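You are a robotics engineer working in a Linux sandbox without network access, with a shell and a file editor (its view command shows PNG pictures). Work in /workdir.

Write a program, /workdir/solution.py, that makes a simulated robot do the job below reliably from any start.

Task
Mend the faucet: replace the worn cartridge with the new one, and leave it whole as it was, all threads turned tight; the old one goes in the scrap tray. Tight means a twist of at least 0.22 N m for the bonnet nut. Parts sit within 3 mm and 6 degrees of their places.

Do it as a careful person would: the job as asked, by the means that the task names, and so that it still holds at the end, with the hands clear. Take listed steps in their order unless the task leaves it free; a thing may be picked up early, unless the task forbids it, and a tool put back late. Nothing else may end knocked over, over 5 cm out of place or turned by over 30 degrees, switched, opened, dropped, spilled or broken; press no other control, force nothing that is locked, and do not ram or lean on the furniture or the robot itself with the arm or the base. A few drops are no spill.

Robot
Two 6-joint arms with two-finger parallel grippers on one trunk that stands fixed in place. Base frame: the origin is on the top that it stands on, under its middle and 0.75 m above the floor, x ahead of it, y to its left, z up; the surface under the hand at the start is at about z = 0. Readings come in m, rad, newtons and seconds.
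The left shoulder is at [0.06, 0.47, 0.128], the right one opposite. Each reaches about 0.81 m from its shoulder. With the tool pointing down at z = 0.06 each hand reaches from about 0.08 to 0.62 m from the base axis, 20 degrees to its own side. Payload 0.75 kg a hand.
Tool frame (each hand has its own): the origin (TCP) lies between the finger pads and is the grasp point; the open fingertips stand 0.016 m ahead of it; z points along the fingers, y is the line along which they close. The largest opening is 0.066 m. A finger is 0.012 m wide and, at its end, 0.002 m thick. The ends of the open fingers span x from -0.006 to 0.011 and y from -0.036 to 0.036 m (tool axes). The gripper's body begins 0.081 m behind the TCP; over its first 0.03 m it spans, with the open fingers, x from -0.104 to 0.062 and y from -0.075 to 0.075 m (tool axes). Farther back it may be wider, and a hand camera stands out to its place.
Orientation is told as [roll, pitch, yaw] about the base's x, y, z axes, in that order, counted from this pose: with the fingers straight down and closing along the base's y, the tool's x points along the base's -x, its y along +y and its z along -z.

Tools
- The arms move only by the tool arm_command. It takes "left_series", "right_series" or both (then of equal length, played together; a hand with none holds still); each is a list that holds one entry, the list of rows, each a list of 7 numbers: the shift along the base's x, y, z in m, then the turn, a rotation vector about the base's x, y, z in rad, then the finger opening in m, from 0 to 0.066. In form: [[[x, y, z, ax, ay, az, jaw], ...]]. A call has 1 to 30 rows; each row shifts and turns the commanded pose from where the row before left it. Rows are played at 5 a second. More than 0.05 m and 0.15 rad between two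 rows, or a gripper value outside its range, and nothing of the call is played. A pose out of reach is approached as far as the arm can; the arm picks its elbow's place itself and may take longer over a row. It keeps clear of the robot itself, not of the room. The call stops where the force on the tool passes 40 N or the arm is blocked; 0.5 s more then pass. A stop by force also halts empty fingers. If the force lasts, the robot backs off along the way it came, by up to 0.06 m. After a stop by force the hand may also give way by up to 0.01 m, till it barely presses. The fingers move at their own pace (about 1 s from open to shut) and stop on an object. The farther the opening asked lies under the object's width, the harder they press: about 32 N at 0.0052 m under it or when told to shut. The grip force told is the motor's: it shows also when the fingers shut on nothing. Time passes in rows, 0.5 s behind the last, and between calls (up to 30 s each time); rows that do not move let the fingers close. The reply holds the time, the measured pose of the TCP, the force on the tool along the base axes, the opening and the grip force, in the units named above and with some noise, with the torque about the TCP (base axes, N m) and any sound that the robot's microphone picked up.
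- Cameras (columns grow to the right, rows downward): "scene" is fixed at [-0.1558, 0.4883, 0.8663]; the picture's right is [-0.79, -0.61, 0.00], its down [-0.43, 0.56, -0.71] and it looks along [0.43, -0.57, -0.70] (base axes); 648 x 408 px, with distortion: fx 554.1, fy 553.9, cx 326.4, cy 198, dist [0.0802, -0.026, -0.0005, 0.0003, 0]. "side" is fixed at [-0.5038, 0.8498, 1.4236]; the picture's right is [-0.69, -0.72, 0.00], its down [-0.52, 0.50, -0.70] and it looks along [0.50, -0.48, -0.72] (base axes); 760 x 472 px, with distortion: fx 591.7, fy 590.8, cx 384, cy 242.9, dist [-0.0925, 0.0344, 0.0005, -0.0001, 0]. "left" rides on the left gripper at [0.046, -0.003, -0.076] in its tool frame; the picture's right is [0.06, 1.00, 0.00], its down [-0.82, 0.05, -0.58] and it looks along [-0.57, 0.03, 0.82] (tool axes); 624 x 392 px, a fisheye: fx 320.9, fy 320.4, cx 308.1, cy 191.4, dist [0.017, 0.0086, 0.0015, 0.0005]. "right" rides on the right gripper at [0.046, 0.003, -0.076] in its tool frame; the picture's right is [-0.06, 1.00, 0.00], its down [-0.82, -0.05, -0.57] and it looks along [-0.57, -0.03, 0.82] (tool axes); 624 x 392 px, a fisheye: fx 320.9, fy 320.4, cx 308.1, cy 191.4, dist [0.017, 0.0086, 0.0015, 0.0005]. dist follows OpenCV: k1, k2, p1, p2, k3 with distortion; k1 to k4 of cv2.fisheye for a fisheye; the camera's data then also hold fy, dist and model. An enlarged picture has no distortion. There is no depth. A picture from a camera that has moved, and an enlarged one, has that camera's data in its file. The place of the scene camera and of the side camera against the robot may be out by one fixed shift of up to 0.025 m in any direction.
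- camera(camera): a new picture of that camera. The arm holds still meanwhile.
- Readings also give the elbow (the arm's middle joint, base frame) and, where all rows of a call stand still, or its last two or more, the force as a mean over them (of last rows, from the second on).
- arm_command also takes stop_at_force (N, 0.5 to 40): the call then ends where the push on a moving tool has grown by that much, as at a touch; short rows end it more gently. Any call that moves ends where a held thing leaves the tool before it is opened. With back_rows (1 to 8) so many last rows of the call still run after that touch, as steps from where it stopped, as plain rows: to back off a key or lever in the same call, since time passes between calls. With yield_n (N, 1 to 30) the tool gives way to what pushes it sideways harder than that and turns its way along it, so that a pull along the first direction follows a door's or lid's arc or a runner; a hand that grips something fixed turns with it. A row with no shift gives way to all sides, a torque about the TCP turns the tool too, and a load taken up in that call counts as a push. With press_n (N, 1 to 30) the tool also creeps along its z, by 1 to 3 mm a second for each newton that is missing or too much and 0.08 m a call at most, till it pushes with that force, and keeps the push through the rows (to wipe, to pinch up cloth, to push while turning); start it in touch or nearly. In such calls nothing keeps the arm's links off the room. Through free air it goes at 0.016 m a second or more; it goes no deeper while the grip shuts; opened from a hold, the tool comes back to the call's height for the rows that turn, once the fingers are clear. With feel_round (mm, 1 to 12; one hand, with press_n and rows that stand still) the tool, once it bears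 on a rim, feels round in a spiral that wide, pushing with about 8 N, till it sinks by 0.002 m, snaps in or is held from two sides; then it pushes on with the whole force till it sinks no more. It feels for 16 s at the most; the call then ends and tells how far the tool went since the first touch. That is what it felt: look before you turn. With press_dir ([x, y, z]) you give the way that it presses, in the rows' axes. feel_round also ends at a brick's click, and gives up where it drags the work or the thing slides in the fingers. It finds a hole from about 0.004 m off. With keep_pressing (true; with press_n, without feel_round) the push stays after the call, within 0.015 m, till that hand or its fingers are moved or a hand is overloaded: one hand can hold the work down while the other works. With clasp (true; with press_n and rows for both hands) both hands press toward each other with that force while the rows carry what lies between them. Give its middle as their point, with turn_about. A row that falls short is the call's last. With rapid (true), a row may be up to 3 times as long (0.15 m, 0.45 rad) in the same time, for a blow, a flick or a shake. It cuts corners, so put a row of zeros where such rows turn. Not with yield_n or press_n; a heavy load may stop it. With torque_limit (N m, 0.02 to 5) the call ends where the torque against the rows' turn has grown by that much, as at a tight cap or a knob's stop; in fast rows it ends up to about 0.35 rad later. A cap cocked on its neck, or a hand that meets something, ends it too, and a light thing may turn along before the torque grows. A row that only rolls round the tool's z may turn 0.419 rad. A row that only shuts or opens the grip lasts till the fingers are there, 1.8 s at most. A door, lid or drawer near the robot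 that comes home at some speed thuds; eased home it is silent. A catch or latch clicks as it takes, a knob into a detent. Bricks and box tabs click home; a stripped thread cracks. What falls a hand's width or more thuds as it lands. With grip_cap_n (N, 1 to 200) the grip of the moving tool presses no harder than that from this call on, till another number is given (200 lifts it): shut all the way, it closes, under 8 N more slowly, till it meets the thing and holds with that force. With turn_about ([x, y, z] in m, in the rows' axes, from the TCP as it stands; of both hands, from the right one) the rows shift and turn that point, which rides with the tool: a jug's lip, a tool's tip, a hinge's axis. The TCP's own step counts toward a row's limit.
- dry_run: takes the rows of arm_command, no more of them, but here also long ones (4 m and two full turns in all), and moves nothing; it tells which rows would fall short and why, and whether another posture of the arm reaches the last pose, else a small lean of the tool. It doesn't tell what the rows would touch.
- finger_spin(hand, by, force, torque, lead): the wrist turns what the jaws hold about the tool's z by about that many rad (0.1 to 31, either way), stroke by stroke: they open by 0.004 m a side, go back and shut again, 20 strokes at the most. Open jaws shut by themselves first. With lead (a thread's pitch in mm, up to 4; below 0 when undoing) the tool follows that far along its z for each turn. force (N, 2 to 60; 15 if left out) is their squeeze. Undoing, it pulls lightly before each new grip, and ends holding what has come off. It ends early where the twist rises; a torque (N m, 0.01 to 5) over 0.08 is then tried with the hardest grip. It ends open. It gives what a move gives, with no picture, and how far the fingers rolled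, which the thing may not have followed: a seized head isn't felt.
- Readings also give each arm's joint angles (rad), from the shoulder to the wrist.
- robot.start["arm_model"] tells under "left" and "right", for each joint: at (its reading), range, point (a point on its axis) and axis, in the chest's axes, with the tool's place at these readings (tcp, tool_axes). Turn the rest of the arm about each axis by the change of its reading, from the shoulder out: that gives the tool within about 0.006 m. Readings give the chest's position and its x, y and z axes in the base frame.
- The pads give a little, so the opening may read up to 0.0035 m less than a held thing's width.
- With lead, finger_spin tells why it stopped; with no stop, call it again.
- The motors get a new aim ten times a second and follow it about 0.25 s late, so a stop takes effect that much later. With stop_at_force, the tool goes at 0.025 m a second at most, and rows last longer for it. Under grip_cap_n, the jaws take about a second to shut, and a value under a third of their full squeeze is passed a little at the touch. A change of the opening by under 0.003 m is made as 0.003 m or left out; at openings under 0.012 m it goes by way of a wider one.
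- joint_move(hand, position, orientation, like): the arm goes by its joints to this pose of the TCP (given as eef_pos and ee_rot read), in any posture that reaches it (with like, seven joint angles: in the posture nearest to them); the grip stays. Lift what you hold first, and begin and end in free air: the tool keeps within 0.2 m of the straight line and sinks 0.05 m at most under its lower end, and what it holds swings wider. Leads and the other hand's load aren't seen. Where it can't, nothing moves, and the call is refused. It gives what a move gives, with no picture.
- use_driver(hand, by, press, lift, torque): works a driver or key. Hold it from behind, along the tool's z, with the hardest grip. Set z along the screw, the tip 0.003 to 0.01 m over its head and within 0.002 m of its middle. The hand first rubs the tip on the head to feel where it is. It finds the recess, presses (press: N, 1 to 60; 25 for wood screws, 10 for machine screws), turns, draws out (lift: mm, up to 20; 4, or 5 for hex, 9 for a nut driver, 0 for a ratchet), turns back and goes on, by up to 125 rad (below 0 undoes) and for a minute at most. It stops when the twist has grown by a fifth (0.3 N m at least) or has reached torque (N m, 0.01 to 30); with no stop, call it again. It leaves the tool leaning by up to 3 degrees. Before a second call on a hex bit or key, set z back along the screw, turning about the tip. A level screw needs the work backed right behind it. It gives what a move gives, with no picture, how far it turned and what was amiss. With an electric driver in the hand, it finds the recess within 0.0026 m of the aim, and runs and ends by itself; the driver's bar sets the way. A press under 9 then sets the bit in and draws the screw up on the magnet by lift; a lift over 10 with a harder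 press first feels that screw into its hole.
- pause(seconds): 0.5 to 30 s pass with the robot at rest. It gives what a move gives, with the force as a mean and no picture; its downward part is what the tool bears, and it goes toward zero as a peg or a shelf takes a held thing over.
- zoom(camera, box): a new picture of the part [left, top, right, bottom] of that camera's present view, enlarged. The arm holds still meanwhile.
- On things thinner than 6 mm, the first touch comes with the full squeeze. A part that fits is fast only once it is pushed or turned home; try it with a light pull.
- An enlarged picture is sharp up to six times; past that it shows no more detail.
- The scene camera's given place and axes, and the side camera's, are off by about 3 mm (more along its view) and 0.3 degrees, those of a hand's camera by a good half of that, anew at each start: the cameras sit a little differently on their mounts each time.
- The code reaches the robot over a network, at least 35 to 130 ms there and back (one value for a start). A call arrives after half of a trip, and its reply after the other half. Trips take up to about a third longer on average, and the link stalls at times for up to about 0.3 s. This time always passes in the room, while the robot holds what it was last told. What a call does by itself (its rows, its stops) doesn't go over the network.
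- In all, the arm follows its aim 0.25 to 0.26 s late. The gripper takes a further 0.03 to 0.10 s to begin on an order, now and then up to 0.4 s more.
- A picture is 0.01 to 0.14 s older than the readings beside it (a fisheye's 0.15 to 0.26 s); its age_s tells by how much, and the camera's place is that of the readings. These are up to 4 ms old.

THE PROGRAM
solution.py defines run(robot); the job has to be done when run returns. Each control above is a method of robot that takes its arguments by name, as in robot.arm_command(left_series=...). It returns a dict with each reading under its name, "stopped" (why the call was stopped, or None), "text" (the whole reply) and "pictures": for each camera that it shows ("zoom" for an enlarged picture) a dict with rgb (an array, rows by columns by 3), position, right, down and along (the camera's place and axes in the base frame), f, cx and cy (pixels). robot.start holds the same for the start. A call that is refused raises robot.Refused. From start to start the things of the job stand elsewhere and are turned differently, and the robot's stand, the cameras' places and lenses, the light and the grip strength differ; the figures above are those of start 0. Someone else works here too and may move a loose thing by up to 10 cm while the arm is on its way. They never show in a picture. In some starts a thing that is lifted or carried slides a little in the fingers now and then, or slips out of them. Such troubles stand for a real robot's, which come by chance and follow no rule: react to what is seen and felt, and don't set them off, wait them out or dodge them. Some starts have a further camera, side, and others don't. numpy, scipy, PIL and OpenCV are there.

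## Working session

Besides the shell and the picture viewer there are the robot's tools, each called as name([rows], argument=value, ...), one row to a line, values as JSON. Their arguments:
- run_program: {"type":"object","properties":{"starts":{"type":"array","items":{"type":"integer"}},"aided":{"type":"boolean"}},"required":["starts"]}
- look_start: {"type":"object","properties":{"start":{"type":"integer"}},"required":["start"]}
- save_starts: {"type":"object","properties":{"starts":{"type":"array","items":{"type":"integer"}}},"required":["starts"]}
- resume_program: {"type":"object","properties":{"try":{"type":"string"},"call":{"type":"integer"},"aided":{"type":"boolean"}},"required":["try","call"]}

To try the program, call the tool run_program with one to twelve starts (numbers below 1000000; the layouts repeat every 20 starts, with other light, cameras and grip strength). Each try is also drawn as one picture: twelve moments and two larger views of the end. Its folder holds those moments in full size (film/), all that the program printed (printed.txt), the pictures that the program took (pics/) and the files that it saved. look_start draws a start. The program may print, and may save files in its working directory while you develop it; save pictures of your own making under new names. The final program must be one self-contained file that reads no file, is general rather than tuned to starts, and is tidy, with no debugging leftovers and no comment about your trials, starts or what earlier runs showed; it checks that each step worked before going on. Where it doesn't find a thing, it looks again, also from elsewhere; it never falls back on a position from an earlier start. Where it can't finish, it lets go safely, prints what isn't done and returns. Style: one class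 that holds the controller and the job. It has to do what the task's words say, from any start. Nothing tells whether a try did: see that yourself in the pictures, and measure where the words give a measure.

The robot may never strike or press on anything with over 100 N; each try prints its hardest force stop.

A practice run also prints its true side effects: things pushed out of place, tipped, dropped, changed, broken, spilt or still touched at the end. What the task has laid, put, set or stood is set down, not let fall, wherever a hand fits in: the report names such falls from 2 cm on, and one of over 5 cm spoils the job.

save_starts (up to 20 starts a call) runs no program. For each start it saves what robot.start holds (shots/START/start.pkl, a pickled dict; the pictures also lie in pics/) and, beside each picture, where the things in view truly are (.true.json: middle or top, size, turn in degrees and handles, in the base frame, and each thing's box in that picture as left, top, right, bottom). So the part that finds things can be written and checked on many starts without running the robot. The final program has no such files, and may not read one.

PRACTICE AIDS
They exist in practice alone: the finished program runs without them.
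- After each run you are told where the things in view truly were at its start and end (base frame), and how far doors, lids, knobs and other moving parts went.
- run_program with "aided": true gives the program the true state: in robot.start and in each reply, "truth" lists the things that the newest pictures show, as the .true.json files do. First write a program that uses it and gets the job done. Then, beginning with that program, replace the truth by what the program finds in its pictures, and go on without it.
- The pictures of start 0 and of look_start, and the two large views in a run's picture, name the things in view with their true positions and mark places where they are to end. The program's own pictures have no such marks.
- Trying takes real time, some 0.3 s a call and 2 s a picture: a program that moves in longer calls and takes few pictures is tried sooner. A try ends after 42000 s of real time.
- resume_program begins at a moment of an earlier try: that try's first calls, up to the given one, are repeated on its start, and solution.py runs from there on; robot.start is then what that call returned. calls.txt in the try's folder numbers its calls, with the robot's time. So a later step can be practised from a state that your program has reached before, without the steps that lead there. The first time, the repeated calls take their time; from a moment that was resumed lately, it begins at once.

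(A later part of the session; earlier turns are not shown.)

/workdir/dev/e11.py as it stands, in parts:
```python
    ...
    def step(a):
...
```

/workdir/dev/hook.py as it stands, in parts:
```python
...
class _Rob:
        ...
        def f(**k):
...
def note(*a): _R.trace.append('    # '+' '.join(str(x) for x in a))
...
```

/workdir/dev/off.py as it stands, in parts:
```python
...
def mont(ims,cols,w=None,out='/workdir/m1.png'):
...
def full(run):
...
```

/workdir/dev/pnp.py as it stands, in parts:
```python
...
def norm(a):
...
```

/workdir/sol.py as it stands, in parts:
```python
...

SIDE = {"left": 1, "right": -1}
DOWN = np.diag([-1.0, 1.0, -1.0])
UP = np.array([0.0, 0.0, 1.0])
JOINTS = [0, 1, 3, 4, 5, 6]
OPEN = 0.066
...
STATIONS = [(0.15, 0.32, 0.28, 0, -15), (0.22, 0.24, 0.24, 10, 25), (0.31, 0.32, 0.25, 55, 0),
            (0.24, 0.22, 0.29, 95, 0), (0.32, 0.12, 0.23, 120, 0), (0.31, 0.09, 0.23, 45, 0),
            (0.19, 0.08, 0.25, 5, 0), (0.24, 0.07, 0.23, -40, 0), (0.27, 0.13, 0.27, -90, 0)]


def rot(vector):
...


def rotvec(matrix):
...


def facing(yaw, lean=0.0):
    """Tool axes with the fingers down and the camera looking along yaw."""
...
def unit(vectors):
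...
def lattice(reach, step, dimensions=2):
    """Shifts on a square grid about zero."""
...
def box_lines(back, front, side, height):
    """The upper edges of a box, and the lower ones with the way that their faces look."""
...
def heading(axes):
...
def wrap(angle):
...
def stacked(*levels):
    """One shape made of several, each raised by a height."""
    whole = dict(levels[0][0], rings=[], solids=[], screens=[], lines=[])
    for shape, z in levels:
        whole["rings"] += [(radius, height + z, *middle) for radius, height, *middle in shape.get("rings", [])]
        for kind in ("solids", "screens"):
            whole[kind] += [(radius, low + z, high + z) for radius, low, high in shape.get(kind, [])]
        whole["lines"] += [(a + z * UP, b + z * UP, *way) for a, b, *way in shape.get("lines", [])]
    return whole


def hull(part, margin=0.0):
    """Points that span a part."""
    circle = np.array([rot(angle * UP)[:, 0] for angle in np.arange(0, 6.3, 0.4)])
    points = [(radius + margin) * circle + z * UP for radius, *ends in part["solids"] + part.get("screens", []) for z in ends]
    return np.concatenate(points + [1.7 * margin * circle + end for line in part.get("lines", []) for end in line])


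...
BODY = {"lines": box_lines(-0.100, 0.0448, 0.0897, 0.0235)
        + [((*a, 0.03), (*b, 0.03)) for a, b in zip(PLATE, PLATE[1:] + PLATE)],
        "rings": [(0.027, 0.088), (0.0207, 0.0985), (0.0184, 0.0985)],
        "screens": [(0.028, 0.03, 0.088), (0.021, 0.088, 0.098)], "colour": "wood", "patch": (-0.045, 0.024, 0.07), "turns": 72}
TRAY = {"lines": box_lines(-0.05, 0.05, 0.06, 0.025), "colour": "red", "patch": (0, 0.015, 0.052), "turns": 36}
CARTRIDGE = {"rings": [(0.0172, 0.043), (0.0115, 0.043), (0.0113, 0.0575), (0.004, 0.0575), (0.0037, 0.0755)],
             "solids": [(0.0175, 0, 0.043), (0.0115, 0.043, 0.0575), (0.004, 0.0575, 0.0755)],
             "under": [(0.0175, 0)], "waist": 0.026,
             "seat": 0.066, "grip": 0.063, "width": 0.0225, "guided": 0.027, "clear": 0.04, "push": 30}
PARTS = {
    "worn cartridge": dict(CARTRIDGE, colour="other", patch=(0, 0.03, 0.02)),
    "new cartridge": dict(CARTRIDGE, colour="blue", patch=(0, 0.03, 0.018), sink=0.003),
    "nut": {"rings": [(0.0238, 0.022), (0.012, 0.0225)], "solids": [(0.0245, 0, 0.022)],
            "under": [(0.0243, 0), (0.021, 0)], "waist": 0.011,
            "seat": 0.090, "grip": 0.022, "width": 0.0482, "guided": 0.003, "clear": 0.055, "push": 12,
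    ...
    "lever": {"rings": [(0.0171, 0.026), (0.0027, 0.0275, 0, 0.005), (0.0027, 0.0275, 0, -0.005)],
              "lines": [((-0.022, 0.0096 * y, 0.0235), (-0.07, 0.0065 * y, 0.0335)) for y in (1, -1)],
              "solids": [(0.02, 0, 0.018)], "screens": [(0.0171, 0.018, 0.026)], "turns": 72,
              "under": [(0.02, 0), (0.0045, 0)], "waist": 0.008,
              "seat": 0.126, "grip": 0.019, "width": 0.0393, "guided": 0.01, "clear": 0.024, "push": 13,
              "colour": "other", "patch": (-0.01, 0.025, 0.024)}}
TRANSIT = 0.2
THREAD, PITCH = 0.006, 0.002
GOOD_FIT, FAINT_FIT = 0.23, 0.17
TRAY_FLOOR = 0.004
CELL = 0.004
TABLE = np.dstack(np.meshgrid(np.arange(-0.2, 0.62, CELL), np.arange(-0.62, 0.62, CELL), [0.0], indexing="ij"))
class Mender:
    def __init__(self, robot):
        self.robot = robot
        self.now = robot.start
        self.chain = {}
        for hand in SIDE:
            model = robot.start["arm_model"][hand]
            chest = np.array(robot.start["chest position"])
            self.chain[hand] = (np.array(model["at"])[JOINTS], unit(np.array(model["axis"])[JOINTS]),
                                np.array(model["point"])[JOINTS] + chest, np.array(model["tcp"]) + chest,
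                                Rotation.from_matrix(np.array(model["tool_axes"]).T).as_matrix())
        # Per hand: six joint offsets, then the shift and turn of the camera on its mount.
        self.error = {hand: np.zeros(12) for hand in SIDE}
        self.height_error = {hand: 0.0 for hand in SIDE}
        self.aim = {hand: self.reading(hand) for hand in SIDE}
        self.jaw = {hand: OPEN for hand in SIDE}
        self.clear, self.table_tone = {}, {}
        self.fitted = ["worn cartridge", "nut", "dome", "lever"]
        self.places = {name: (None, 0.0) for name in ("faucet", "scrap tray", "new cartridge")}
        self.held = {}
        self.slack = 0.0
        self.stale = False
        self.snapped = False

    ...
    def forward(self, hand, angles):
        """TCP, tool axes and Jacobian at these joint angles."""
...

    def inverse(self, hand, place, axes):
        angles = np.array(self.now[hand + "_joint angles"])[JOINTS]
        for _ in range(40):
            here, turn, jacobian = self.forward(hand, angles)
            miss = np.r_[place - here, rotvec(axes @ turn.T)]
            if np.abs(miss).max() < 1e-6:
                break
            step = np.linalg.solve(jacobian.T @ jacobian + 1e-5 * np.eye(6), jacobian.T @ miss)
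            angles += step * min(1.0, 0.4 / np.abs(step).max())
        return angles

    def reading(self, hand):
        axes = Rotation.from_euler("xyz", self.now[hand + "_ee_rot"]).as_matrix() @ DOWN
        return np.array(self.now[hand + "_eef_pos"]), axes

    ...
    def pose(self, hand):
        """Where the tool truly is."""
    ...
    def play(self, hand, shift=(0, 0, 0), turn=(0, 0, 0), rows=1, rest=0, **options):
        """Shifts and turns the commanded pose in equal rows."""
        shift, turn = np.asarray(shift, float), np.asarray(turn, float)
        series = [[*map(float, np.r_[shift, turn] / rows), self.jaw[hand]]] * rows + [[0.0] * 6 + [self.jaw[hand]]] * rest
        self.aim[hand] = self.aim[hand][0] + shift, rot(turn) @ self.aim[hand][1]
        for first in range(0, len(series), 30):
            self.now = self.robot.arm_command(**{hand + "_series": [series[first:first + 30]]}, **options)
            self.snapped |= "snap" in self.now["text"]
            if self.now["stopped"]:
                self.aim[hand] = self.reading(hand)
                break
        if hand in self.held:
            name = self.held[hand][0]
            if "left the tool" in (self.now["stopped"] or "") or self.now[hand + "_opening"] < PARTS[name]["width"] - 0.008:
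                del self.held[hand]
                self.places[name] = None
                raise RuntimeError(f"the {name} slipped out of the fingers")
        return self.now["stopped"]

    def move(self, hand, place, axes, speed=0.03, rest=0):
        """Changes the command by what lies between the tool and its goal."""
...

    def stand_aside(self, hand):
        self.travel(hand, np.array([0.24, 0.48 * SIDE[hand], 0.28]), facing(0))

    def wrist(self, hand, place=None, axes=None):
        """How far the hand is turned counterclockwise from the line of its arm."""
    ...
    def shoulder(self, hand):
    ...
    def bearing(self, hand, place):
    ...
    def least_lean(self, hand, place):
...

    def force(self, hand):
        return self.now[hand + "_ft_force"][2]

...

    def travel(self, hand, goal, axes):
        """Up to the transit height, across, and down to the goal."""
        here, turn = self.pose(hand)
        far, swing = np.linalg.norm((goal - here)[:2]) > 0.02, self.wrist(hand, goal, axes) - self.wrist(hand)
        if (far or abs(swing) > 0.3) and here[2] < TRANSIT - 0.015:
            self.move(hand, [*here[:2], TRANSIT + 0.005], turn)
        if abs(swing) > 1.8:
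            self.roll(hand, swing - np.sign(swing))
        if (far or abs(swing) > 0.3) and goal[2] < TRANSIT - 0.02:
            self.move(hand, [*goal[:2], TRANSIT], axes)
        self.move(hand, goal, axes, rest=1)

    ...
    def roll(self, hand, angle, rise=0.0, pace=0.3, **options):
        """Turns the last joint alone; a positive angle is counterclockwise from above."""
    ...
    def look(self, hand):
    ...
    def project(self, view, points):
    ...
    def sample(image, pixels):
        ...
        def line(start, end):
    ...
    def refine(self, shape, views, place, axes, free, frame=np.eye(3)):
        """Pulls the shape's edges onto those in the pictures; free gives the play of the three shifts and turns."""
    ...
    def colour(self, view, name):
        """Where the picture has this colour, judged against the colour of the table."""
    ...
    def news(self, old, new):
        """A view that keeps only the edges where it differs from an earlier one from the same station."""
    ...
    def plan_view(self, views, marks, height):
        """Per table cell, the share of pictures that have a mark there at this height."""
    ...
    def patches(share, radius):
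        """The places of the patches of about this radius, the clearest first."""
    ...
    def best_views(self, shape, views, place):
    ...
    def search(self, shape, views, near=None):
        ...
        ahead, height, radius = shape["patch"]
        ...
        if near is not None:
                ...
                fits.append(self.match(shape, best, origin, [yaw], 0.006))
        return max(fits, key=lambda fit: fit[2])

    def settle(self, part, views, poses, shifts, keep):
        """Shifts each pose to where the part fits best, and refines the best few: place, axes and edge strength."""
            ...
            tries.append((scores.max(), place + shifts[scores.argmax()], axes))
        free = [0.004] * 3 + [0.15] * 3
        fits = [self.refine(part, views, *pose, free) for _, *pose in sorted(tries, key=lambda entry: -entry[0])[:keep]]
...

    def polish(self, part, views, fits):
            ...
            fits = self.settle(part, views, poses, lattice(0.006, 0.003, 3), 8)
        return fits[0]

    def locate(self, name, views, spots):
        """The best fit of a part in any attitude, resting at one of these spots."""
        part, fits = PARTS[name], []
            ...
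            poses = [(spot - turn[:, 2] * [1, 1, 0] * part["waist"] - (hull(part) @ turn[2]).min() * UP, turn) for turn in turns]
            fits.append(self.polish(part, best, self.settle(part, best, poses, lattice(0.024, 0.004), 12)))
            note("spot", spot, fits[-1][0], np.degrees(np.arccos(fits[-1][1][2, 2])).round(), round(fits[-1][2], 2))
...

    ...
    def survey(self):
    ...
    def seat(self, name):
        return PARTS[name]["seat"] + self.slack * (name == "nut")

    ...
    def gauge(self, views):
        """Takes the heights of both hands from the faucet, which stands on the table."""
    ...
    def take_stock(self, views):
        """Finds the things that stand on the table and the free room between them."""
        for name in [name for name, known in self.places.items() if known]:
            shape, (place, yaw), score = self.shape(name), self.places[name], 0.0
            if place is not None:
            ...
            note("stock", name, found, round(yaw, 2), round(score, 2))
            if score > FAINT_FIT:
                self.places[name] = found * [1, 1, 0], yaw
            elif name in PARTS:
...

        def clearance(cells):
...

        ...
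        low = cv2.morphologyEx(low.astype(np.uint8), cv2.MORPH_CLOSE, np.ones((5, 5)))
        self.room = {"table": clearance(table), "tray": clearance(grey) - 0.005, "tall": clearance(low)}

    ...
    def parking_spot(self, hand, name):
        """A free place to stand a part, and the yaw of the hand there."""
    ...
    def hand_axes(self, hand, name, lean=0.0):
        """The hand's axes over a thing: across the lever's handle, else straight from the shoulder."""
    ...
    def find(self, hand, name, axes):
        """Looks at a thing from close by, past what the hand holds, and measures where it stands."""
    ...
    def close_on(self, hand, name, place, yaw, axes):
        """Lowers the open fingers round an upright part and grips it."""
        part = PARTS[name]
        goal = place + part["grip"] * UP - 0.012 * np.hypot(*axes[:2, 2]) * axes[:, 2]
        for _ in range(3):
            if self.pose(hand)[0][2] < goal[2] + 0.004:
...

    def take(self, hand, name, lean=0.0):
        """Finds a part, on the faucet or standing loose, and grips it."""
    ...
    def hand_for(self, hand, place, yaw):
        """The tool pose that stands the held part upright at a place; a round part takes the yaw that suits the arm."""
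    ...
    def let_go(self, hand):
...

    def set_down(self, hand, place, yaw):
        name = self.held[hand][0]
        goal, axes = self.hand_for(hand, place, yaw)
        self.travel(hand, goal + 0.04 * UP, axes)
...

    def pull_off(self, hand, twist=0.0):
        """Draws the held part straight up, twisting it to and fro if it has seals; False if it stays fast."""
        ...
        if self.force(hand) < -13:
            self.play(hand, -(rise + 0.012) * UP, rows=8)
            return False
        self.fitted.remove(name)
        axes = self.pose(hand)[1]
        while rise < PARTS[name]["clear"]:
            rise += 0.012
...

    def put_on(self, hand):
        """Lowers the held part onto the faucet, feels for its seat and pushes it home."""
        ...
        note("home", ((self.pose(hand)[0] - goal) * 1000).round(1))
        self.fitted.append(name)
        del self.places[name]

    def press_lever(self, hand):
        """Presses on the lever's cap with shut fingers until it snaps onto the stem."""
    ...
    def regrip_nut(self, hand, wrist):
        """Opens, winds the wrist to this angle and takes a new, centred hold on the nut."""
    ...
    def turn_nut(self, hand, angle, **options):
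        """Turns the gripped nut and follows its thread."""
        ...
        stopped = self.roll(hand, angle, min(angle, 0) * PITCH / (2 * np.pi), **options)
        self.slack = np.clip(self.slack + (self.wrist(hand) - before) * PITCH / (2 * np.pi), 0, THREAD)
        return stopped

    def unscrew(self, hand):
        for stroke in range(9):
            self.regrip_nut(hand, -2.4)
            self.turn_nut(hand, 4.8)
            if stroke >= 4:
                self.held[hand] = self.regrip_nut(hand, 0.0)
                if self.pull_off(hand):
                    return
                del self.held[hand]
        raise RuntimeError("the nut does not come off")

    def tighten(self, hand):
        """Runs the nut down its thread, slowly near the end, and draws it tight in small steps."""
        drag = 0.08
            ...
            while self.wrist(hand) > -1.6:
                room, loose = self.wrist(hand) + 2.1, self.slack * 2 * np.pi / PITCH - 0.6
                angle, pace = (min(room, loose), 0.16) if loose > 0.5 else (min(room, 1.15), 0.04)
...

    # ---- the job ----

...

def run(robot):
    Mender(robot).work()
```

View /workdir/m1.png

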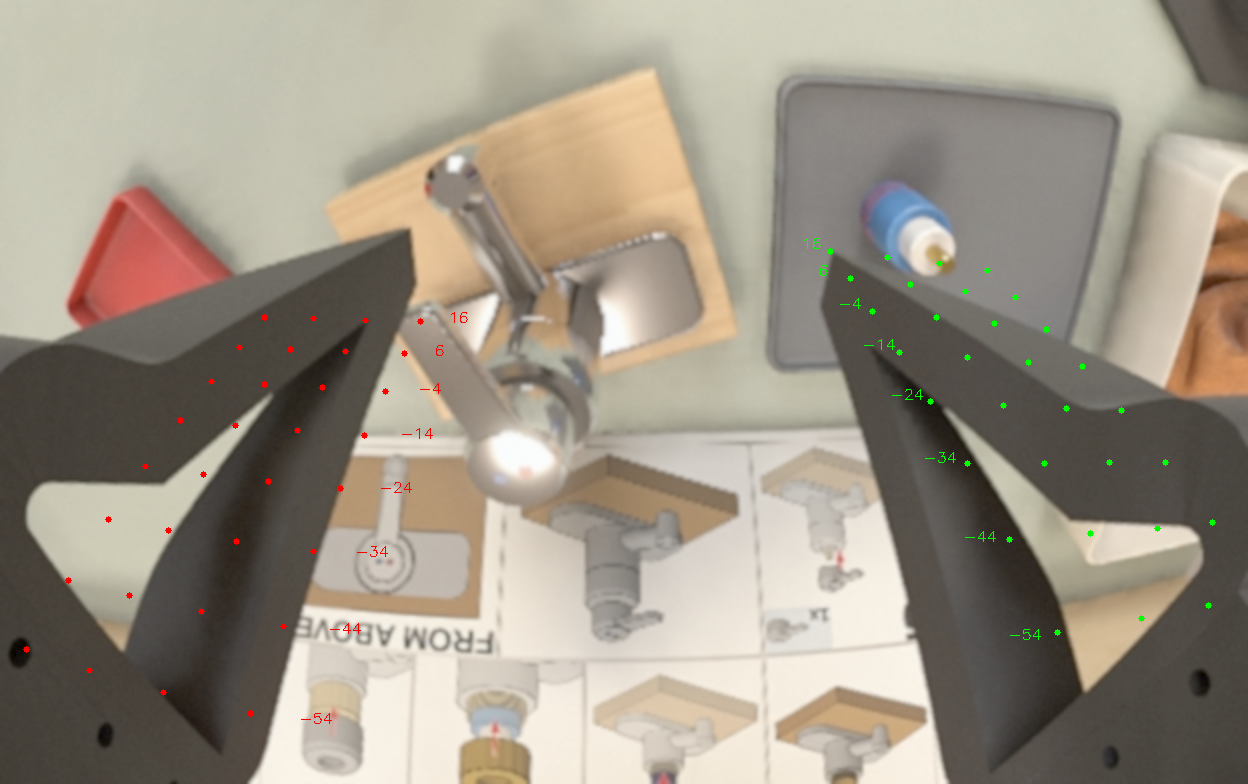

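View /workdir/m2.png

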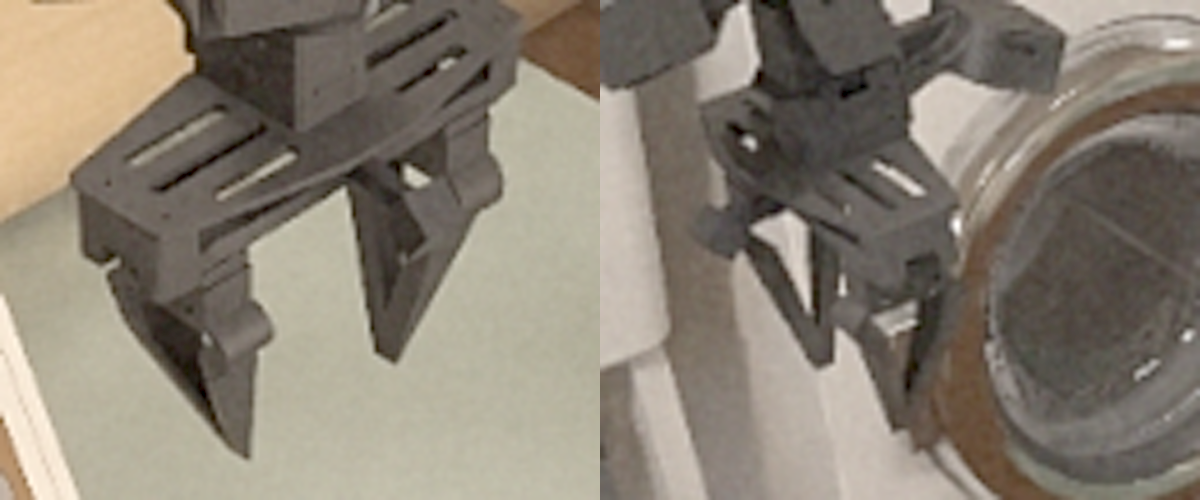

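```bash
cd /workdir && python3 - <<'E'
s=open('sol.py').read()
def rep(a,b,n=1):
    global s
    assert s.count(a)==n,(a,s.count(a)); s=s.replace(a,b)
def cut(a,b,new):
    global s
    i=s.index(a); j=s.index(b,i); s=s[:i]+new+s[j:]
rep('SIDE = {"left": 1, "right": -1}\n','SIDE = {"left": 1, "right": -1}\nOTHER = {"left": "right", "right": "left"}\n')
rep('''(0.24, 0.22, 0.29, 95, 0), (0.32, 0.12, 0.23, 120, 0), (0.31, 0.09, 0.23, 45, 0),
            (0.19''','''(0.24, 0.22, 0.29, 95, 0), (0.04, 0.25, 0.24, 105, 0), (0.14, 0.2, 0.26, 175, 0),
            (0.32, 0.12, 0.23, 120, 0), (0.31, 0.09, 0.23, 45, 0), (0.19''')
rep('''(0.19, 0.08, 0.25, 5, 0), (0.24''','''(0.19, 0.08, 0.25, 5, 0),
            (0.24''')
rep('rings=[], solids=[], screens=[], lines=[])','rings=[], solids=[], screens=[], lines=[], boxes=[], under=[])')
rep('''        whole["lines"] += [(a + z * UP, b + z * UP, *way) for a, b, *way in shape.get("lines", [])]
''','''        for kind in ("lines", "boxes"):
            whole[kind] += [(a + z * UP, b + z * UP, *way) for a, b, *way in shape.get(kind, [])]
''')
rep('for end in line])\n','''for end in line[:2]])


def gap(shape, points):
    """How far points, given in a shape's own axes, stay clear of it."""
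    radial, z = np.hypot(points[..., 0], points[..., 1]), points[..., 2]
    gaps = np.ones(z.shape)
    for radius, low, high in shape.get("solids", []) + shape.get("screens", []):
        gaps = np.minimum(gaps, np.max([radial - radius, low - z, z - high], 0))
    for low, high in shape.get("boxes", []):
        gaps = np.minimum(gaps, np.maximum(low - points, points - high).max(-1))
    return gaps.min(-1)


def gripper(part):
    """The hand as boxes and as points, with all the room that its fingers sweep in closing on a part."""
    inner = part["solids"][0][0]
    boxes = [((-0.035, -0.075, -0.12), (0.035, 0.075, -0.075)), ((-0.104, -0.04, -0.18), (0.062, 0.04, -0.08))]
    for back in np.arange(0, 0.08, 0.01):
        half, outer = 0.007 + 0.22 * back, min(0.04 + 0.7 * back, 0.075)
        boxes += [((-half, low, 0.006 - back), (half, high, 0.016 - back)) for low, high in ((inner, outer), (-outer, -inner))]
    points = [itertools.product(*(np.linspace(a, b, int((b - a) / (0.01 - 0.2 * high[2])) + 2) for a, b in zip(low, high)))
              for low, high in boxes]
    return {"boxes": boxes}, np.array(list(itertools.chain(*points)))


def penalty(clearance):
    return (np.maximum(0.007 - clearance, 0) / 0.003) ** 2
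''')
rep('''"screens": [(0.028, 0.03, 0.088), (0.021, 0.088, 0.098)], "colour": "wood", "patch": (-0.045, 0.024, 0.07), "turns": 72}
TRAY = {"lines": box_lines(-0.05, 0.05, 0.06, 0.025), "colour": "red", "patch": (0, 0.015, 0.052), "turns": 36}
''','''"screens": [(0.028, 0.03, 0.088), (0.021, 0.088, 0.098)],
        "boxes": [((-0.1, -0.09, 0), (0.045, 0.09, 0.0235)), ((-0.029, -0.078, 0), (0.029, 0.076, 0.03)),
                  ((-0.105, -0.014, 0.045), (0, 0.014, 0.095))],
        "colour": "wood", "patch": (-0.045, 0.024, 0.07), "turns": 72}
TRAY = {"lines": box_lines(-0.05, 0.05, 0.06, 0.025),
        "boxes": [((x - 0.003, -0.06, 0), (x + 0.003, 0.06, 0.025)) for x in (-0.05, 0.05)]
        + [((-0.05, y - 0.003, 0), (0.05, y + 0.003, 0.025)) for y in (-0.06, 0.06)],
        "colour": "red", "patch": (0, 0.015, 0.052), "turns": 36}
MAST = {"solids": [(0.048, 0, 0.09), (0.04, 0.09, 1)]}
''')
rep('''"lines": [((-0.022, 0.0096 * y, 0.0235), (-0.07, 0.0065 * y, 0.0335)) for y in (1, -1)],
''','''"lines": [((-0.022, 0.0096 * y, root), (-0.07, 0.0065 * y, tip), (0, 0.3 * y, z))
                        for y in (1, -1) for root, tip, z in ((0.0235, 0.0335, 1), (0.016, 0.029, -1))],
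              "boxes": [((-0.04, -0.01, 0.016), (0, 0.01, 0.028)), ((-0.074, -0.008, 0.021), (-0.04, 0.008, 0.034))],
''')
rep('(0.0045, 0)]','(0.005, 0.002)]')
rep('''TRANSIT = 0.2
''','''# Ways to hold a part across its waist, as tool axes in the part's own axes: 12 tilts by 24 yaws, from above first.
GRIPS = np.array([facing(yaw, tilt) for tilt in np.radians(np.arange(0, 360, 30)) for yaw in np.radians(np.arange(0, 360, 15))])
WAIST_AHEAD = 0.011
MEETING = np.array([0.28, 0.0, 0.29])
TRANSIT = 0.2
''')
rep('self.slack = 0.0\n        self.stale','self.slack = dict.fromkeys(PARTS, 0.0)\n        self.first_views, self.views, self.room = [], [], {}\n        self.stale')
rep('''    def inverse(self, hand, place, axes):
        angles = np.array(self.now[hand + "_joint angles"])[JOINTS]
''','''    def inverse(self, hand, place, axes, seed=None):
        angles = np.array(self.now[hand + "_joint angles"])[JOINTS] if seed is None else np.array(seed)
''')
rep('''    def reading(self, hand):''','''    def posture(self, hand, place, axes):
        """Joint angles for a pose that lies well within the arm's range, else None."""
        seed = [self.bearing(hand, place)[0], 0.3, 1.4, 0.0, 1.4, -self.wrist(hand, place, axes)]
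        angles = wrap(self.inverse(hand, place, axes, seed))
        low, high = np.array(self.robot.start["arm_model"][hand]["range"])[JOINTS].T
        within = (angles > low + [0.1, 0.1, 0.45, 0.1, 0.1, 0.15]).all() and (angles < high - 0.15).all()
        return angles if within and np.linalg.norm(self.forward(hand, angles)[0] - place) < 0.001 else None

    def reading(self, hand):''')
rep('''                del self.held[hand]
                self.places[name] = None
                raise RuntimeError(f"the {name} slipped out of the fingers")
''','''                del self.held[hand]
                self.lose(name, "slipped out of the fingers")
''')
rep('''    def stand_aside(self, hand):''','''    def swing(self, hand, place, axes):
        """Goes by the joints to a pose in free air, however far the wrist has to turn."""
        angles = self.posture(hand, place, axes)
        self.now = self.robot.joint_move(hand=hand, position=place.tolist(), like=np.insert(angles, 2, 0).tolist(),
                                         orientation=Rotation.from_matrix(axes @ DOWN).as_euler("xyz").tolist())
        self.aim[hand] = place, axes
        self.move(hand, place, axes, rest=2)

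    def stand_aside(self, hand):''')
cut('    def force(self, hand):','    def travel(','''    def force(self, hand, way=UP):
        return self.now[hand + "_ft_force"] @ way

    def steer(self, hand, goal, axes, step, way=UP):
        """One step up or down a line toward a goal, with most of the side error taken out."""
        here, turn = self.pose(hand)
        ahead = (goal - here) @ way
        self.move(hand, here + 0.65 * (goal - here - ahead * way) + np.clip(ahead, -step, step) * way,
                  rot(0.6 * rotvec(axes @ turn.T)) @ turn, speed=0.004)

    def descend(self, hand, goal, axes, way=UP):
        """Goes straight down a line to a goal by the readings; False if the tool comes to bear on something."""
        forces = []
        for _ in range(70):
            left = (self.pose(hand)[0] - goal) @ way
            if left < 0.001:
                return True
            self.steer(hand, goal, axes, 0.003 if left < 0.015 else 0.006, way)
            forces.append(self.force(hand, way))
            if forces[-1] > max(11, np.median(forces) + 6):
                break
        return False

''')
rep('''        return PARTS[name]["seat"] + self.slack * (name == "nut")''','''        return PARTS[name]["seat"] + self.slack[name]''')
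rep('''def settle(self, part, views, poses, shifts, keep):''','''def settle(self, part, views, poses, shifts, keep, play=0.15):''')
rep('free = [0.004] * 3 + [0.15] * 3','free = [0.004] * 3 + [play] * 3')
rep('lattice(0.024, 0.004), 12)))','lattice(0.036, 0.004), 12)))')
rep('''        """Finds the things that stand on the table and the free room between them."""
''','''        """Finds the things that stand on the table and the free room between them."""
        self.views = views
''')
rep('''            if score > FAINT_FIT:
                self.places[name] = found''','''            if score > (GOOD_FIT if name in PARTS else FAINT_FIT):
                self.places[name] = found''')
rep('''self.room = {"table": clearance(table), "tray": clearance(grey) - 0.005, "tall": clearance(low)}''',
 '''self.room = {"table": clearance(table), "tray": clearance(grey) - 0.005, "tall": self.room.get("tall", clearance(low))}''')
rep('''        self.slack = np.clip(self.slack + (self.wrist(hand) - before) * PITCH / (2 * np.pi), 0, THREAD)''',
    '''        self.slack["nut"] = np.clip(self.slack["nut"] + (self.wrist(hand) - before) * PITCH / (2 * np.pi), 0, THREAD)''')
cut('    def unscrew(self','    def tighten(','''    def unscrew(self, hand):
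        """Turns the nut off its thread, a stroke more than it should need, and lifts it."""
        needed = 5 * (self.slack["nut"] < THREAD - PITCH)
        for stroke in range(9):
            if stroke >= needed:
                self.held[hand] = self.regrip_nut(hand, 0.0)
                if self.pull_off(hand):
                    return
            self.regrip_nut(hand, -2.4)
            self.turn_nut(hand, 4.8)
        raise RuntimeError("the nut does not come off")

''')
rep('self.slack * 2 * np.pi / PITCH','self.slack["nut"] * 2 * np.pi / PITCH')
rep('''                        self.slack = 0.0
''','''                        self.slack["nut"] = 0.0
''')
rep('''            self.play(hand, -(rise + 0.012) * UP, rows=8)
            return False
        self.fitted.remove(name)
''','''            self.play(hand, -(rise + 0.012) * UP, rows=8)
            del self.held[hand]
            return False
        self.fitted.remove(name)
''')
rep('''        part = PARTS[name]
        self.find(hand, "faucet", self.hand_for''','''        part = PARTS[name]
        self.slack[name], self.snapped = THREAD * (name == "nut"), False
        self.find(hand, "faucet", self.hand_for''')
rep('''        self.fitted.append(name)
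        del self.places[name]
''','''        self.fitted.append(name)
        del self.places[name], self.held[hand]
''')
cut('    # ---- the job ----','def run(robot)','''    # ---- parts that went astray ----

    def lose(self, name, how):
        self.places[name], self.stale = None, True
        self.fitted = [part for part in self.fitted if part != name]
        raise RuntimeError(f"the {name} {how}")

    def seek(self, name):
        """The pose of a lost part: on the faucet, or where the table looks different than at the start."""
        views = self.views if name == "new cartridge" else [self.news(*pair) for pair in zip(self.first_views, self.views)]
        marks = [self.colour(view, "blue") for view in views]
        if name != "new cartridge":
            marks = [view["changed"] * (1 - blue) for view, blue in zip(views, marks)]
        others = [known[0] for other, known in self.places.items() if known and other in PARTS]
        spots = [spot for spot in self.patches(self.plan_view(views, marks, 0.02), 0.025)
                 if all(np.linalg.norm(spot - other) > 0.04 for other in others)][:3]
        faucet, yaw = self.places["faucet"]
        board = {"boxes": BODY["boxes"][:1]}
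        spots += [spot + 0.0235 * UP for spot in spots if gap(board, (spot - faucet)[None] @ rot(yaw * UP)) < 0.02]
        seats = [faucet + (PARTS[name]["seat"] + rise) * UP for rise in (0.002, 0.012, 0.026)]
        place, turn, score = max(self.locate(name, views, spots) + self.locate(name, self.views, seats), key=lambda fit: fit[2])
        if score < GOOD_FIT:
            self.lose(name, "is not to be seen")
        return place, turn

    def crowding(self, name, tcps, axes):
        """For each pose of the hand, a penalty for coming close to anything but this part."""
        points = tcps[:, None] + gripper(PARTS[name])[1] @ axes.transpose(0, 2, 1)
        clear = np.minimum(gap(MAST, points), points[..., 2].min(1) + 0.005)
        for other, (place, yaw) in filter(lambda item: item[1] and item[0] != name, self.places.items()):
            clear = np.minimum(clear, gap(self.shape(other), (points - place) @ rot(yaw * UP)))
        cells = ((points - TABLE[0, 0]) / CELL).astype(np.float32)
        return penalty(clear) + 10 * (self.sample(self.room["tall"], cells[..., 1::-1]) == 0).mean(1)

    @staticmethod
    def routes(name, owner):
        """Per hand and grip: the cost of getting the part upright into the owner's hand, and the next grip."""
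        shape, points = gripper(PARTS[name])
        placed = (points - WAIST_AHEAD * UP) @ GRIPS.transpose(0, 2, 1)
        handle = penalty(gap({"boxes": PARTS[name].get("boxes", [])}, placed + PARTS[name]["waist"] * UP) + 0.002)
        rows = [penalty(gap(shape, placed @ grip + WAIST_AHEAD * UP)).reshape(12, 24) for grip in GRIPS[::24]]
        passing = 3 + np.array([np.roll(row, yaw, 1).ravel() for row in rows for yaw in range(24)])
        done = np.select([GRIPS[:, 2, 2] < -0.99, GRIPS[:, 2, 2] < -0.8], [0, 2], np.inf)
        cost = {owner: done + handle, OTHER[owner]: np.full(len(GRIPS), np.inf)}
        for hand in (OTHER[owner], owner) * 2:
            cost[hand] = handle + np.minimum((passing + cost[OTHER[hand]]).min(1), done if hand == owner else np.inf)
        return cost, {hand: (passing + cost[OTHER[hand]]).argmin(1) for hand in SIDE}

    @staticmethod
    def grip_pose(name, place, turn, grip):
        axes = turn @ grip
        return place + PARTS[name]["waist"] * turn[:, 2] - WAIST_AHEAD * axes[..., 2], axes

    def first_grip(self, name, place, turn, cost):
        """The hand and grip that lift a lying part best, and the place above it to start from."""
        tcps, axes = self.grip_pose(name, place, turn, GRIPS)
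        lean = np.arccos(-axes[:, 2, 2].clip(-1, 1))
        own = self.crowding(name, tcps, axes) + (lean / 0.5) ** 2
        for total, hand, index in sorted((own[i] + cost[hand][i], hand, i) for hand in SIDE for i in np.flatnonzero(lean < 0.9)):
            above = tcps[index] - 0.06 * axes[index, :, 2]
            above[2] = max(above[2], TRANSIT)
            forearm = np.linspace(tcps[index] - 0.2 * axes[index, :, 2], self.shoulder(hand), 30)
            if gap(MAST, forearm) > 0.035 and all(self.posture(hand, at, axes[index]) is not None for at in (tcps[index], above)):
                note("grip", hand, divmod(int(index), 24), round(total, 1), round(own[index], 1), round(np.degrees(lean[index])))
                return hand, GRIPS[index], above
        self.lose(name, "lies out of reach")

    def look_along(self, hand, name, place, turn, grip):
        """Looks at a part from the line on which the fingers will close in, and fits it anew."""
        goal, axes = self.grip_pose(name, place, turn, grip)
        self.move(hand, goal - 0.06 * axes[:, 2], axes, rest=2)
        view = self.look(hand)
        fit = self.settle(PARTS[name], [view], [(place + rise * axes[:, 2], turn) for rise in (-0.005, 0, 0.005)],
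                          lattice(0.012, 0.002) @ axes.T, 3, 0.04)[0]
        note("along", (axes.T @ (fit[0] - place) * 1000).round(1), np.degrees(rotvec(axes.T @ fit[1] @ turn.T @ axes)).round(1), round(fit[2], 2), fit[0])
        return view, fit

    def seize(self, hand, name, place, turn, grip):
        """Moves in along the fingers and grips a part at its waist."""
        goal, axes = self.grip_pose(name, place, turn, grip)
        self.descend(hand, goal, axes, -axes[:, 2])
        miss = axes.T @ (self.pose(hand)[0] - goal)
        width = self.grip(hand, 0.0) if np.linalg.norm(miss) < 0.006 else 0.0
        note("seize", (miss * 1000).round(1), width)
        if abs(width + 0.001 - 2 * PARTS[name]["solids"][0][0]) > 0.003:
            self.grip(hand, OPEN)
            self.move(hand, goal - 0.06 * axes[:, 2], axes, speed=0.01)
            return False
        here, axes = self.pose(hand)
        self.held[hand] = name, axes.T @ (place - here) * [1, 0, 1] + [0, 1, 0] * (axes.T @ (place - goal)), axes.T @ turn
        return True

    def pick_up(self, name, place, turn, cost):
        """Lifts a part however it lies, once a close look agrees with the pose that the grip was chosen for."""
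        views = self.best_views(PARTS[name], self.views, place)[:3]
        for _ in range(3):
            hand, grip, above = self.first_grip(name, place, turn, cost)
            self.stand_aside(OTHER[hand])
            self.travel(hand, above, turn @ grip)
            view, (near, near_turn, score) = self.look_along(hand, name, place, turn, grip)
            if score > GOOD_FIT and self.seize(hand, name, near, near_turn, grip):
                here, axes = self.pose(hand)
                self.move(hand, here + 0.02 * UP, axes, speed=0.005)
                self.move(hand, above, axes, speed=0.015)
                return self.look(hand)
            self.move(hand, above, turn @ grip)
            views.append(view)
            rest = (place + hull(PARTS[name]) @ turn.T)[:, 2].min()
            place, turn, _ = self.locate(name, views, [np.r_[place[:2], rest]])[0]
        self.lose(name, "could not be gripped")

    def meeting(self, giver, grip):
        """The giver's pose at which both hands reach the held part most easily."""
        name, offset, inner = self.held[giver]
        waist, second = offset + PARTS[name]["waist"] * inner[:, 2], inner @ grip
        level = Rotation.align_vectors([[0, -SIDE[giver], 0]], [unit(UP - second[:, 2])])[0].as_matrix()
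        options = []
        for spin in np.arange(0, 6.2, 0.26):
            axes = rot([0, spin, 0]) @ level
            postures = [self.posture(giver, MEETING - axes @ waist, axes)]
            postures += [self.posture(OTHER[giver], MEETING - back * axes @ second[:, 2], axes @ second) for back in (0.01, 0.12)]
            if all(angles is not None for angles in postures):
                strain = sum(angles[3] ** 2 + angles[5] ** 2 for angles in postures[:2])
                options.append((axes[2, 2] + (axes @ second)[2, 2] + 0.05 * strain, MEETING - axes @ waist, axes))
        if not options:
            raise RuntimeError(f"the hands cannot meet on the {name}")
        return min(options, key=lambda option: option[0])[1:]

    def hand_over(self, giver, grip):
        """Passes the held part to the other hand, which takes it with this grip."""
        taker, (name, offset, inner) = OTHER[giver], self.held[giver]
        self.stand_aside(taker)
        self.swing(giver, np.array([0.26, 0.16 * SIDE[giver], 0.28]), facing(0))
        self.swing(giver, *self.meeting(giver, grip))
        here, axes = self.pose(giver)
        place, turn = here + axes @ offset, axes @ inner
        goal, second = self.grip_pose(name, place, turn, grip)
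        self.swing(taker, goal - 0.1 * second[:, 2], second)
        near, near_turn, score = self.look_along(taker, name, place, turn, grip)[1]
        taken = self.seize(taker, name, *((near, near_turn) if score > FAINT_FIT else (place, turn)), grip)
        if taken:
            del self.held[giver]
            self.grip(giver, OPEN)
        free = giver if taken else taker
        here, axes = self.pose(free)
        self.move(free, here - 0.09 * axes[:, 2], axes, speed=0.01)
        self.swing(free, np.array([0.26, 0.3 * SIDE[free], 0.28]), facing(0))
        self.swing(OTHER[free], np.array([0.26, -0.16 * SIDE[free], 0.28]), facing(0))
        self.look(OTHER[free])

    def recover(self, name):
        """Finds a lost part, rights it by passing it between the hands, and puts it away."""
        owner = self.owner(name)
        cost, following = self.routes(name, owner)
        if not self.held:
            place, turn = self.seek(name)
            if name == "worn cartridge" and self.in_tray(place + PARTS[name]["waist"] * turn[:, 2]):
                self.places[name] = place, 0.0
                return
            above_seat = place - self.places["faucet"][0] - PARTS[name]["seat"] * UP
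            if np.hypot(*above_seat[:2]) < 0.005 and turn[2, 2] > 0.985 and above_seat[2] > -0.006:
                self.fitted.append(name)
                self.slack[name] = max(above_seat[2], 0.0)
                del self.places[name]
                return self.remove(name)
            self.pick_up(name, place, turn, cost)
        for _ in range(5):
            (hand, (_, _, inner)), = self.held.items()
            if hand == owner and inner[2, 2] < -0.75:
                return self.put_away(hand)
            self.hand_over(hand, GRIPS[following[hand][np.einsum("nij,ji->n", GRIPS, inner).argmax()]])
        raise RuntimeError(f"the {name} could not be righted")

    # ---- the job ----

    def owner(self, name):
        """The hand that works a part: each cartridge by the side of its tray, the rest by the side of the faucet."""
        return {"worn cartridge": "right", "new cartridge": "left"}.get(name, "left" if self.places["faucet"][0][1] > 0 else "right")

    def prepare(self, name):
        """The hand for a part and the lean that it needs; the other hand stands aside."""
        hand = self.owner(name)
        if self.pose(OTHER[hand])[0][1] * SIDE[hand] > -0.45:
            self.stand_aside(OTHER[hand])
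        return hand, self.least_lean(hand, self.places["faucet"][0]) if "cartridge" in name else 0.0

    def in_tray(self, point):
        place, yaw = self.places["scrap tray"]
        return (abs((point - place) @ rot(yaw * UP)) < [0.042, 0.052, 0.04]).all()

    def put_away(self, hand):
        name = self.held[hand][0]
        if name == "worn cartridge":
            self.find(hand, "scrap tray", self.hand_for(hand, *self.places["scrap tray"])[1])
            self.set_down(hand, self.places["scrap tray"][0] + TRAY_FLOOR * UP)
        else:
            self.set_down(hand, self.parking_spot(hand, name))

    def remove(self, name):
        """Takes a part off the faucet and puts it away."""
        hand, lean = self.prepare(name)
        if name in self.fitted:
            hold = self.take(hand, name, lean)
            if name == "nut":
                self.unscrew(hand)
            else:
                self.held[hand] = hold
                if not self.pull_off(hand, 0.5 * ("cartridge" in name)):
                    raise RuntimeError(f"the {name} does not come off")
        if not self.places.get(name, True):
            self.recover(name)
        elif hand in self.held:
            self.put_away(hand)

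    def handy(self, hand, name, lean):
        """Whether the hand has the room and the reach for its usual grip on a standing part."""
        tcp, axes = self.places[name][0] + PARTS[name]["grip"] * UP, self.hand_axes(hand, name, lean)
        return (self.crowding(name, tcp[None], axes[None])[0] < penalty(0.0)
                and self.posture(hand, np.r_[tcp[:2], TRANSIT - 0.02], axes) is not None)

    def inspect(self, hand, name, lean=0.0):
        """How far a fitted part stands above its seat, and how far it is turned."""
        view = self.find(hand, "faucet", self.hand_axes(hand, "faucet", lean))
        place, yaw = self.places["faucet"]
        seat = place + self.seat(name) * UP
        found, axes, score = self.refine(PARTS[name], [view], seat, rot(yaw * UP), [0.001, 0.001, 0.004, 0, 0, 0.1 * (name == "lever")])
        note("seated", name, ((found - seat) * 1000).round(1), round(np.degrees(wrap(heading(axes) - yaw)), 1), round(score, 2))
        return found[2] - seat[2], wrap(heading(axes) - yaw)

    def fit(self, name):
        """Puts a part on the faucet and checks that it sits."""
        hand, lean = self.prepare(name)
        if name not in self.fitted:
            if not self.places[name]:
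                self.recover(name)
                hand, lean = self.prepare(name)
            elif hand not in self.held and not self.handy(hand, name, lean):
                self.lose(name, "stands where the hand cannot take it")
            if hand not in self.held:
                self.held[hand] = self.take(hand, name, lean)
                here, axes = self.pose(hand)
                self.move(hand, here + 0.03 * UP, axes, speed=0.01)
            self.put_on(hand)
        elif name == "nut":
            self.take(hand, name)
        if name == "nut":
            self.tighten(hand)
        if self.jaw[hand] < OPEN:
            self.let_go(hand)
        self.inspect(hand, name, lean)
        if name == "lever" and not self.snapped:
            self.press_lever(hand)
            self.inspect(hand, name)

    def back_off(self):
        """Frees both hands from what they touch and raises them."""
        for hand in SIDE:
            if hand not in self.held and self.jaw[hand] < OPEN:
                self.let_go(hand)
            here, axes = self.pose(hand)
            for _ in range(12):
                if self.pose(hand)[0][2] > TRANSIT - 0.015:
                    break
                self.steer(hand, np.r_[here[:2], TRANSIT], axes, 0.02)
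        for hand in sorted(SIDE, key=lambda hand: hand in self.held):
            here, axes = self.pose(hand)
            if here[2] > MEETING[2] - 0.03 and axes[2, 2] > -0.85:
                self.move(hand, here - 0.08 * axes[:, 2], axes, speed=0.01)
                self.swing(hand, np.array([0.26, 0.3 * SIDE[hand], 0.28]), facing(0))

    def attempt(self, step, name):
        for count in range(7):
            try:
                if count:
                    self.back_off()
                if self.stale:
                    self.take_stock(self.survey())
                    self.stale = False
                return step(name)
            except (RuntimeError, self.robot.Refused) as trouble:
                print(f"Trying again: {trouble}.")
                note("TROUBLE", trouble)
        raise RuntimeError("gave up")

    def work(self):
        self.first_views = views = self.survey()
        note("agree", self.study(views))
        self.gauge(views)
        self.take_stock(views)
        note(self.height_error)
        for name in ("lever", "dome", "nut", "worn cartridge"):
            self.attempt(self.remove, name)
        for name in ("new cartridge", "nut", "dome", "lever"):
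            self.attempt(self.fit, name)
        for hand in SIDE:
            self.stand_aside(hand)


''')
rep('''        return max(fits, key=lambda fit: fit[2])

    def study(''','''        return fits

    def study(''')
rep('"""The best fit of a part in any attitude, resting at one of these spots."""','"""For each spot, the best fit of a part that rests there in any attitude."""')
rep('''    def set_down(self, hand, place, yaw):
        name = self.held[hand][0]
''','''    def set_down(self, hand, place):
        name = self.held[hand][0]
        yaw = next(yaw for yaw in (0.0, 0.6, -0.6, np.pi) if abs(self.wrist(hand, *self.hand_for(hand, place, yaw))) < 2.6)
''')
open('sol.py','w').write(s)
E
cat > dev/t19.py <<'E'
from off import *
import sol; sol.note=print
m,V=full('022_start13'); m.robot.start=m.robot.start; m.first_views=V[:18]; m.error=m.error
m.places['faucet']=(np.array([.287,.027,0]),np.radians(20)); m.take_stock(V[:18])
print(m.robot.start['arm_model']['left']['range'], gripper(PARTS['lever'])[1].shape)
ims=[]
for v in V[:18]:
    im=v['rgb'].copy()
    for r,z in ((.048,0),(.048,.035),(.04,.09),(.02,.15),(.02,.22)):
        for u in m.project(v,np.array([[r*np.cos(a),r*np.sin(a),z] for a in np.arange(0,6.3,.2)])): cv2.circle(im,tuple(u.astype(int)),1,(255,0,0),-1)
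    p,y=m.places['faucet']
    for u in m.project(v,p+np.array(list(itertools.product(np.linspace(-.105,0,15),(-.014,.014),(.045,.095))))@rot(y*UP).T): cv2.circle(im,tuple(u.astype(int)),1,(0,255,0),-1)
    ims.append(im)
mont([ims[i] for i in (3,4,8,12,13,17)],3,520)
for name in ('lever','dome','nut','new cartridge'):
    t=time.time(); c,f=m.routes(name,'left'); print(name,time.time()-t)
    for h in SIDE:
        for ti in (0,3,6):
            i=ti*24+c[h][ti*24:ti*24+24].argmin(); hh=h; r=[(h[0],divmod(int(i),24))]
            while not(hh=='left' and GRIPS[i][2,2]<-.75) and len(r)<6: i=f[hh][i]; hh=OTHER[hh]; r.append((hh[0],divmod(int(i),24)))
            print('  ',r,c[h][ti*24:ti*24+13].round(0))
E
cd dev; python3 t19.py
```

```text
stock faucet [0.2879 0.0237 0.0006] 0.25 0.41
stock scrap tray [ 0.2498 -0.2456 -0.0043] 0.6 0.46
stock new cartridge [0.2505 0.2079 0.0037] 0.0 0.51
[[-3.05433, 3.05433], [-1.81514, 1.22173], [0.0, 0.0], [0.03491, 3.10669], [-3.05433, 3.05433], [-1.8326, 2.19911], [-3.05433, 3.05433]] (948, 3)
lever 2.7666702270507812
   [('l', (0, 0))] [ 0.  0.  1.  9. 11. 11. 11. 11. 11.  9.  1.  0.  0.]
   [('l', (3, 0)), ('r', (6, 6)), ('l', (0, 0))] [ 6. 19. 18. 20. 16. 19. 18. 15. 10.  9.  6.  6.  6.]
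   [('l', (6, 1)), ('r', (3, 7)), ('l', (0, 13))] [10.  9.  9. 14. 14. 17. 18. 17. 14. 14.  9.  9. 10.]
   [('r', (0, 2)), ('l', (3, 8)), ('r', (6, 2)), ('l', (0, 10))] [18. 17. 14. 21. 21. 21. 21. 21. 21. 21. 14. 17. 18.]
   [('r', (3, 7)), ('l', (0, 13))] [14. 26. 26. 24. 12. 10.  7.  6.  6. 10. 11. 14. 14.]
   [('r', (6, 4)), ('l', (0, 11))] [11.  9.  5.  4.  3.  3.  3.  3.  3.  4.  5.  9. 11.]
dome 2.4262890815734863
   [('l', (0, 0))] [0. 0. 0. 0. 0. 0. 0. 0. 0. 0. 0. 0. 0.]
   [('l', (3, 0)), ('r', (6, 6)), ('l', (0, 0))] [6. 6. 6. 6. 6. 6. 6. 6. 6. 6. 6. 6. 6.]
   [('l', (6, 0)), ('r', (3, 6)), ('l', (0, 0))] [6. 6. 6. 6. 6. 6. 6. 6. 6. 6. 6. 6. 6.]
   [('r', (0, 0)), ('l', (3, 6)), ('r', (6, 0)), ('l', (0, 4))] [9. 9. 9. 9. 9. 9. 9. 9. 9. 9. 9. 9. 9.]
   [('r', (3, 0)), ('l', (0, 6))] [3. 3. 3. 3. 3. 3. 3. 3. 3. 3. 3. 3. 3.]
   [('r', (6, 0)), ('l', (0, 4))] [3. 3. 3. 3. 3. 3. 3. 3. 3. 3. 3. 3. 3.]
nut 2.6010324954986572
   [('l', (0, 0))] [0. 0. 0. 0. 0. 0. 0. 0. 0. 0. 0. 0. 0.]
   [('l', (3, 0)), ('r', (6, 6)), ('l', (0, 0))] [6. 6. 6. 6. 6. 6. 6. 6. 6. 6. 6. 6. 6.]
   [('l', (6, 0)), ('r', (3, 6)), ('l', (0, 0))] [6. 6. 6. 6. 6. 6. 6. 6. 6. 6. 6. 6. 6.]
   [('r', (0, 0)), ('l', (3, 6)), ('r', (6, 0)), ('l', (0, 4))] [9. 9. 9. 9. 9. 9. 9. 9. 9. 9. 9. 9. 9.]
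   [('r', (3, 0)), ('l', (0, 6))] [3. 3. 3. 3. 3. 3. 3. 3. 3. 3. 3. 3. 3.]
   [('r', (6, 0)), ('l', (0, 4))] [3. 3. 3. 3. 3. 3. 3. 3. 3. 3. 3. 3. 3.]
new cartridge 2.8136160373687744
   [('l', (0, 0))] [0. 0. 0. 0. 0. 0. 0. 0. 0. 0. 0. 0. 0.]
   [('l', (3, 0)), ('r', (6, 6)), ('l', (0, 0))] [7. 7. 7. 7. 7. 7. 7. 7. 7. 7. 7. 7. 7.]
   [('l', (6, 0)), ('r', (9, 6)), ('l', (0, 0))] [8. 8. 8. 8. 8. 8. 8. 8. 8. 8. 8. 8. 8.]
   [('r', (0, 0)), ('l', (6, 6)), ('r', (9, 12)), ('l', (0, 6))] [11. 11. 11. 11. 11. 11. 11. 11. 11. 11. 11. 11. 11.]
   [('r', (3, 0)), ('l', (0, 6))] [4. 4. 4. 4. 4. 4. 4. 4. 4. 4. 4. 4. 4.]
   [('r', (6, 0)), ('l', (0, 6))] [3. 3. 3. 3. 3. 3. 3. 3. 3. 3. 3. 3. 3.]
```

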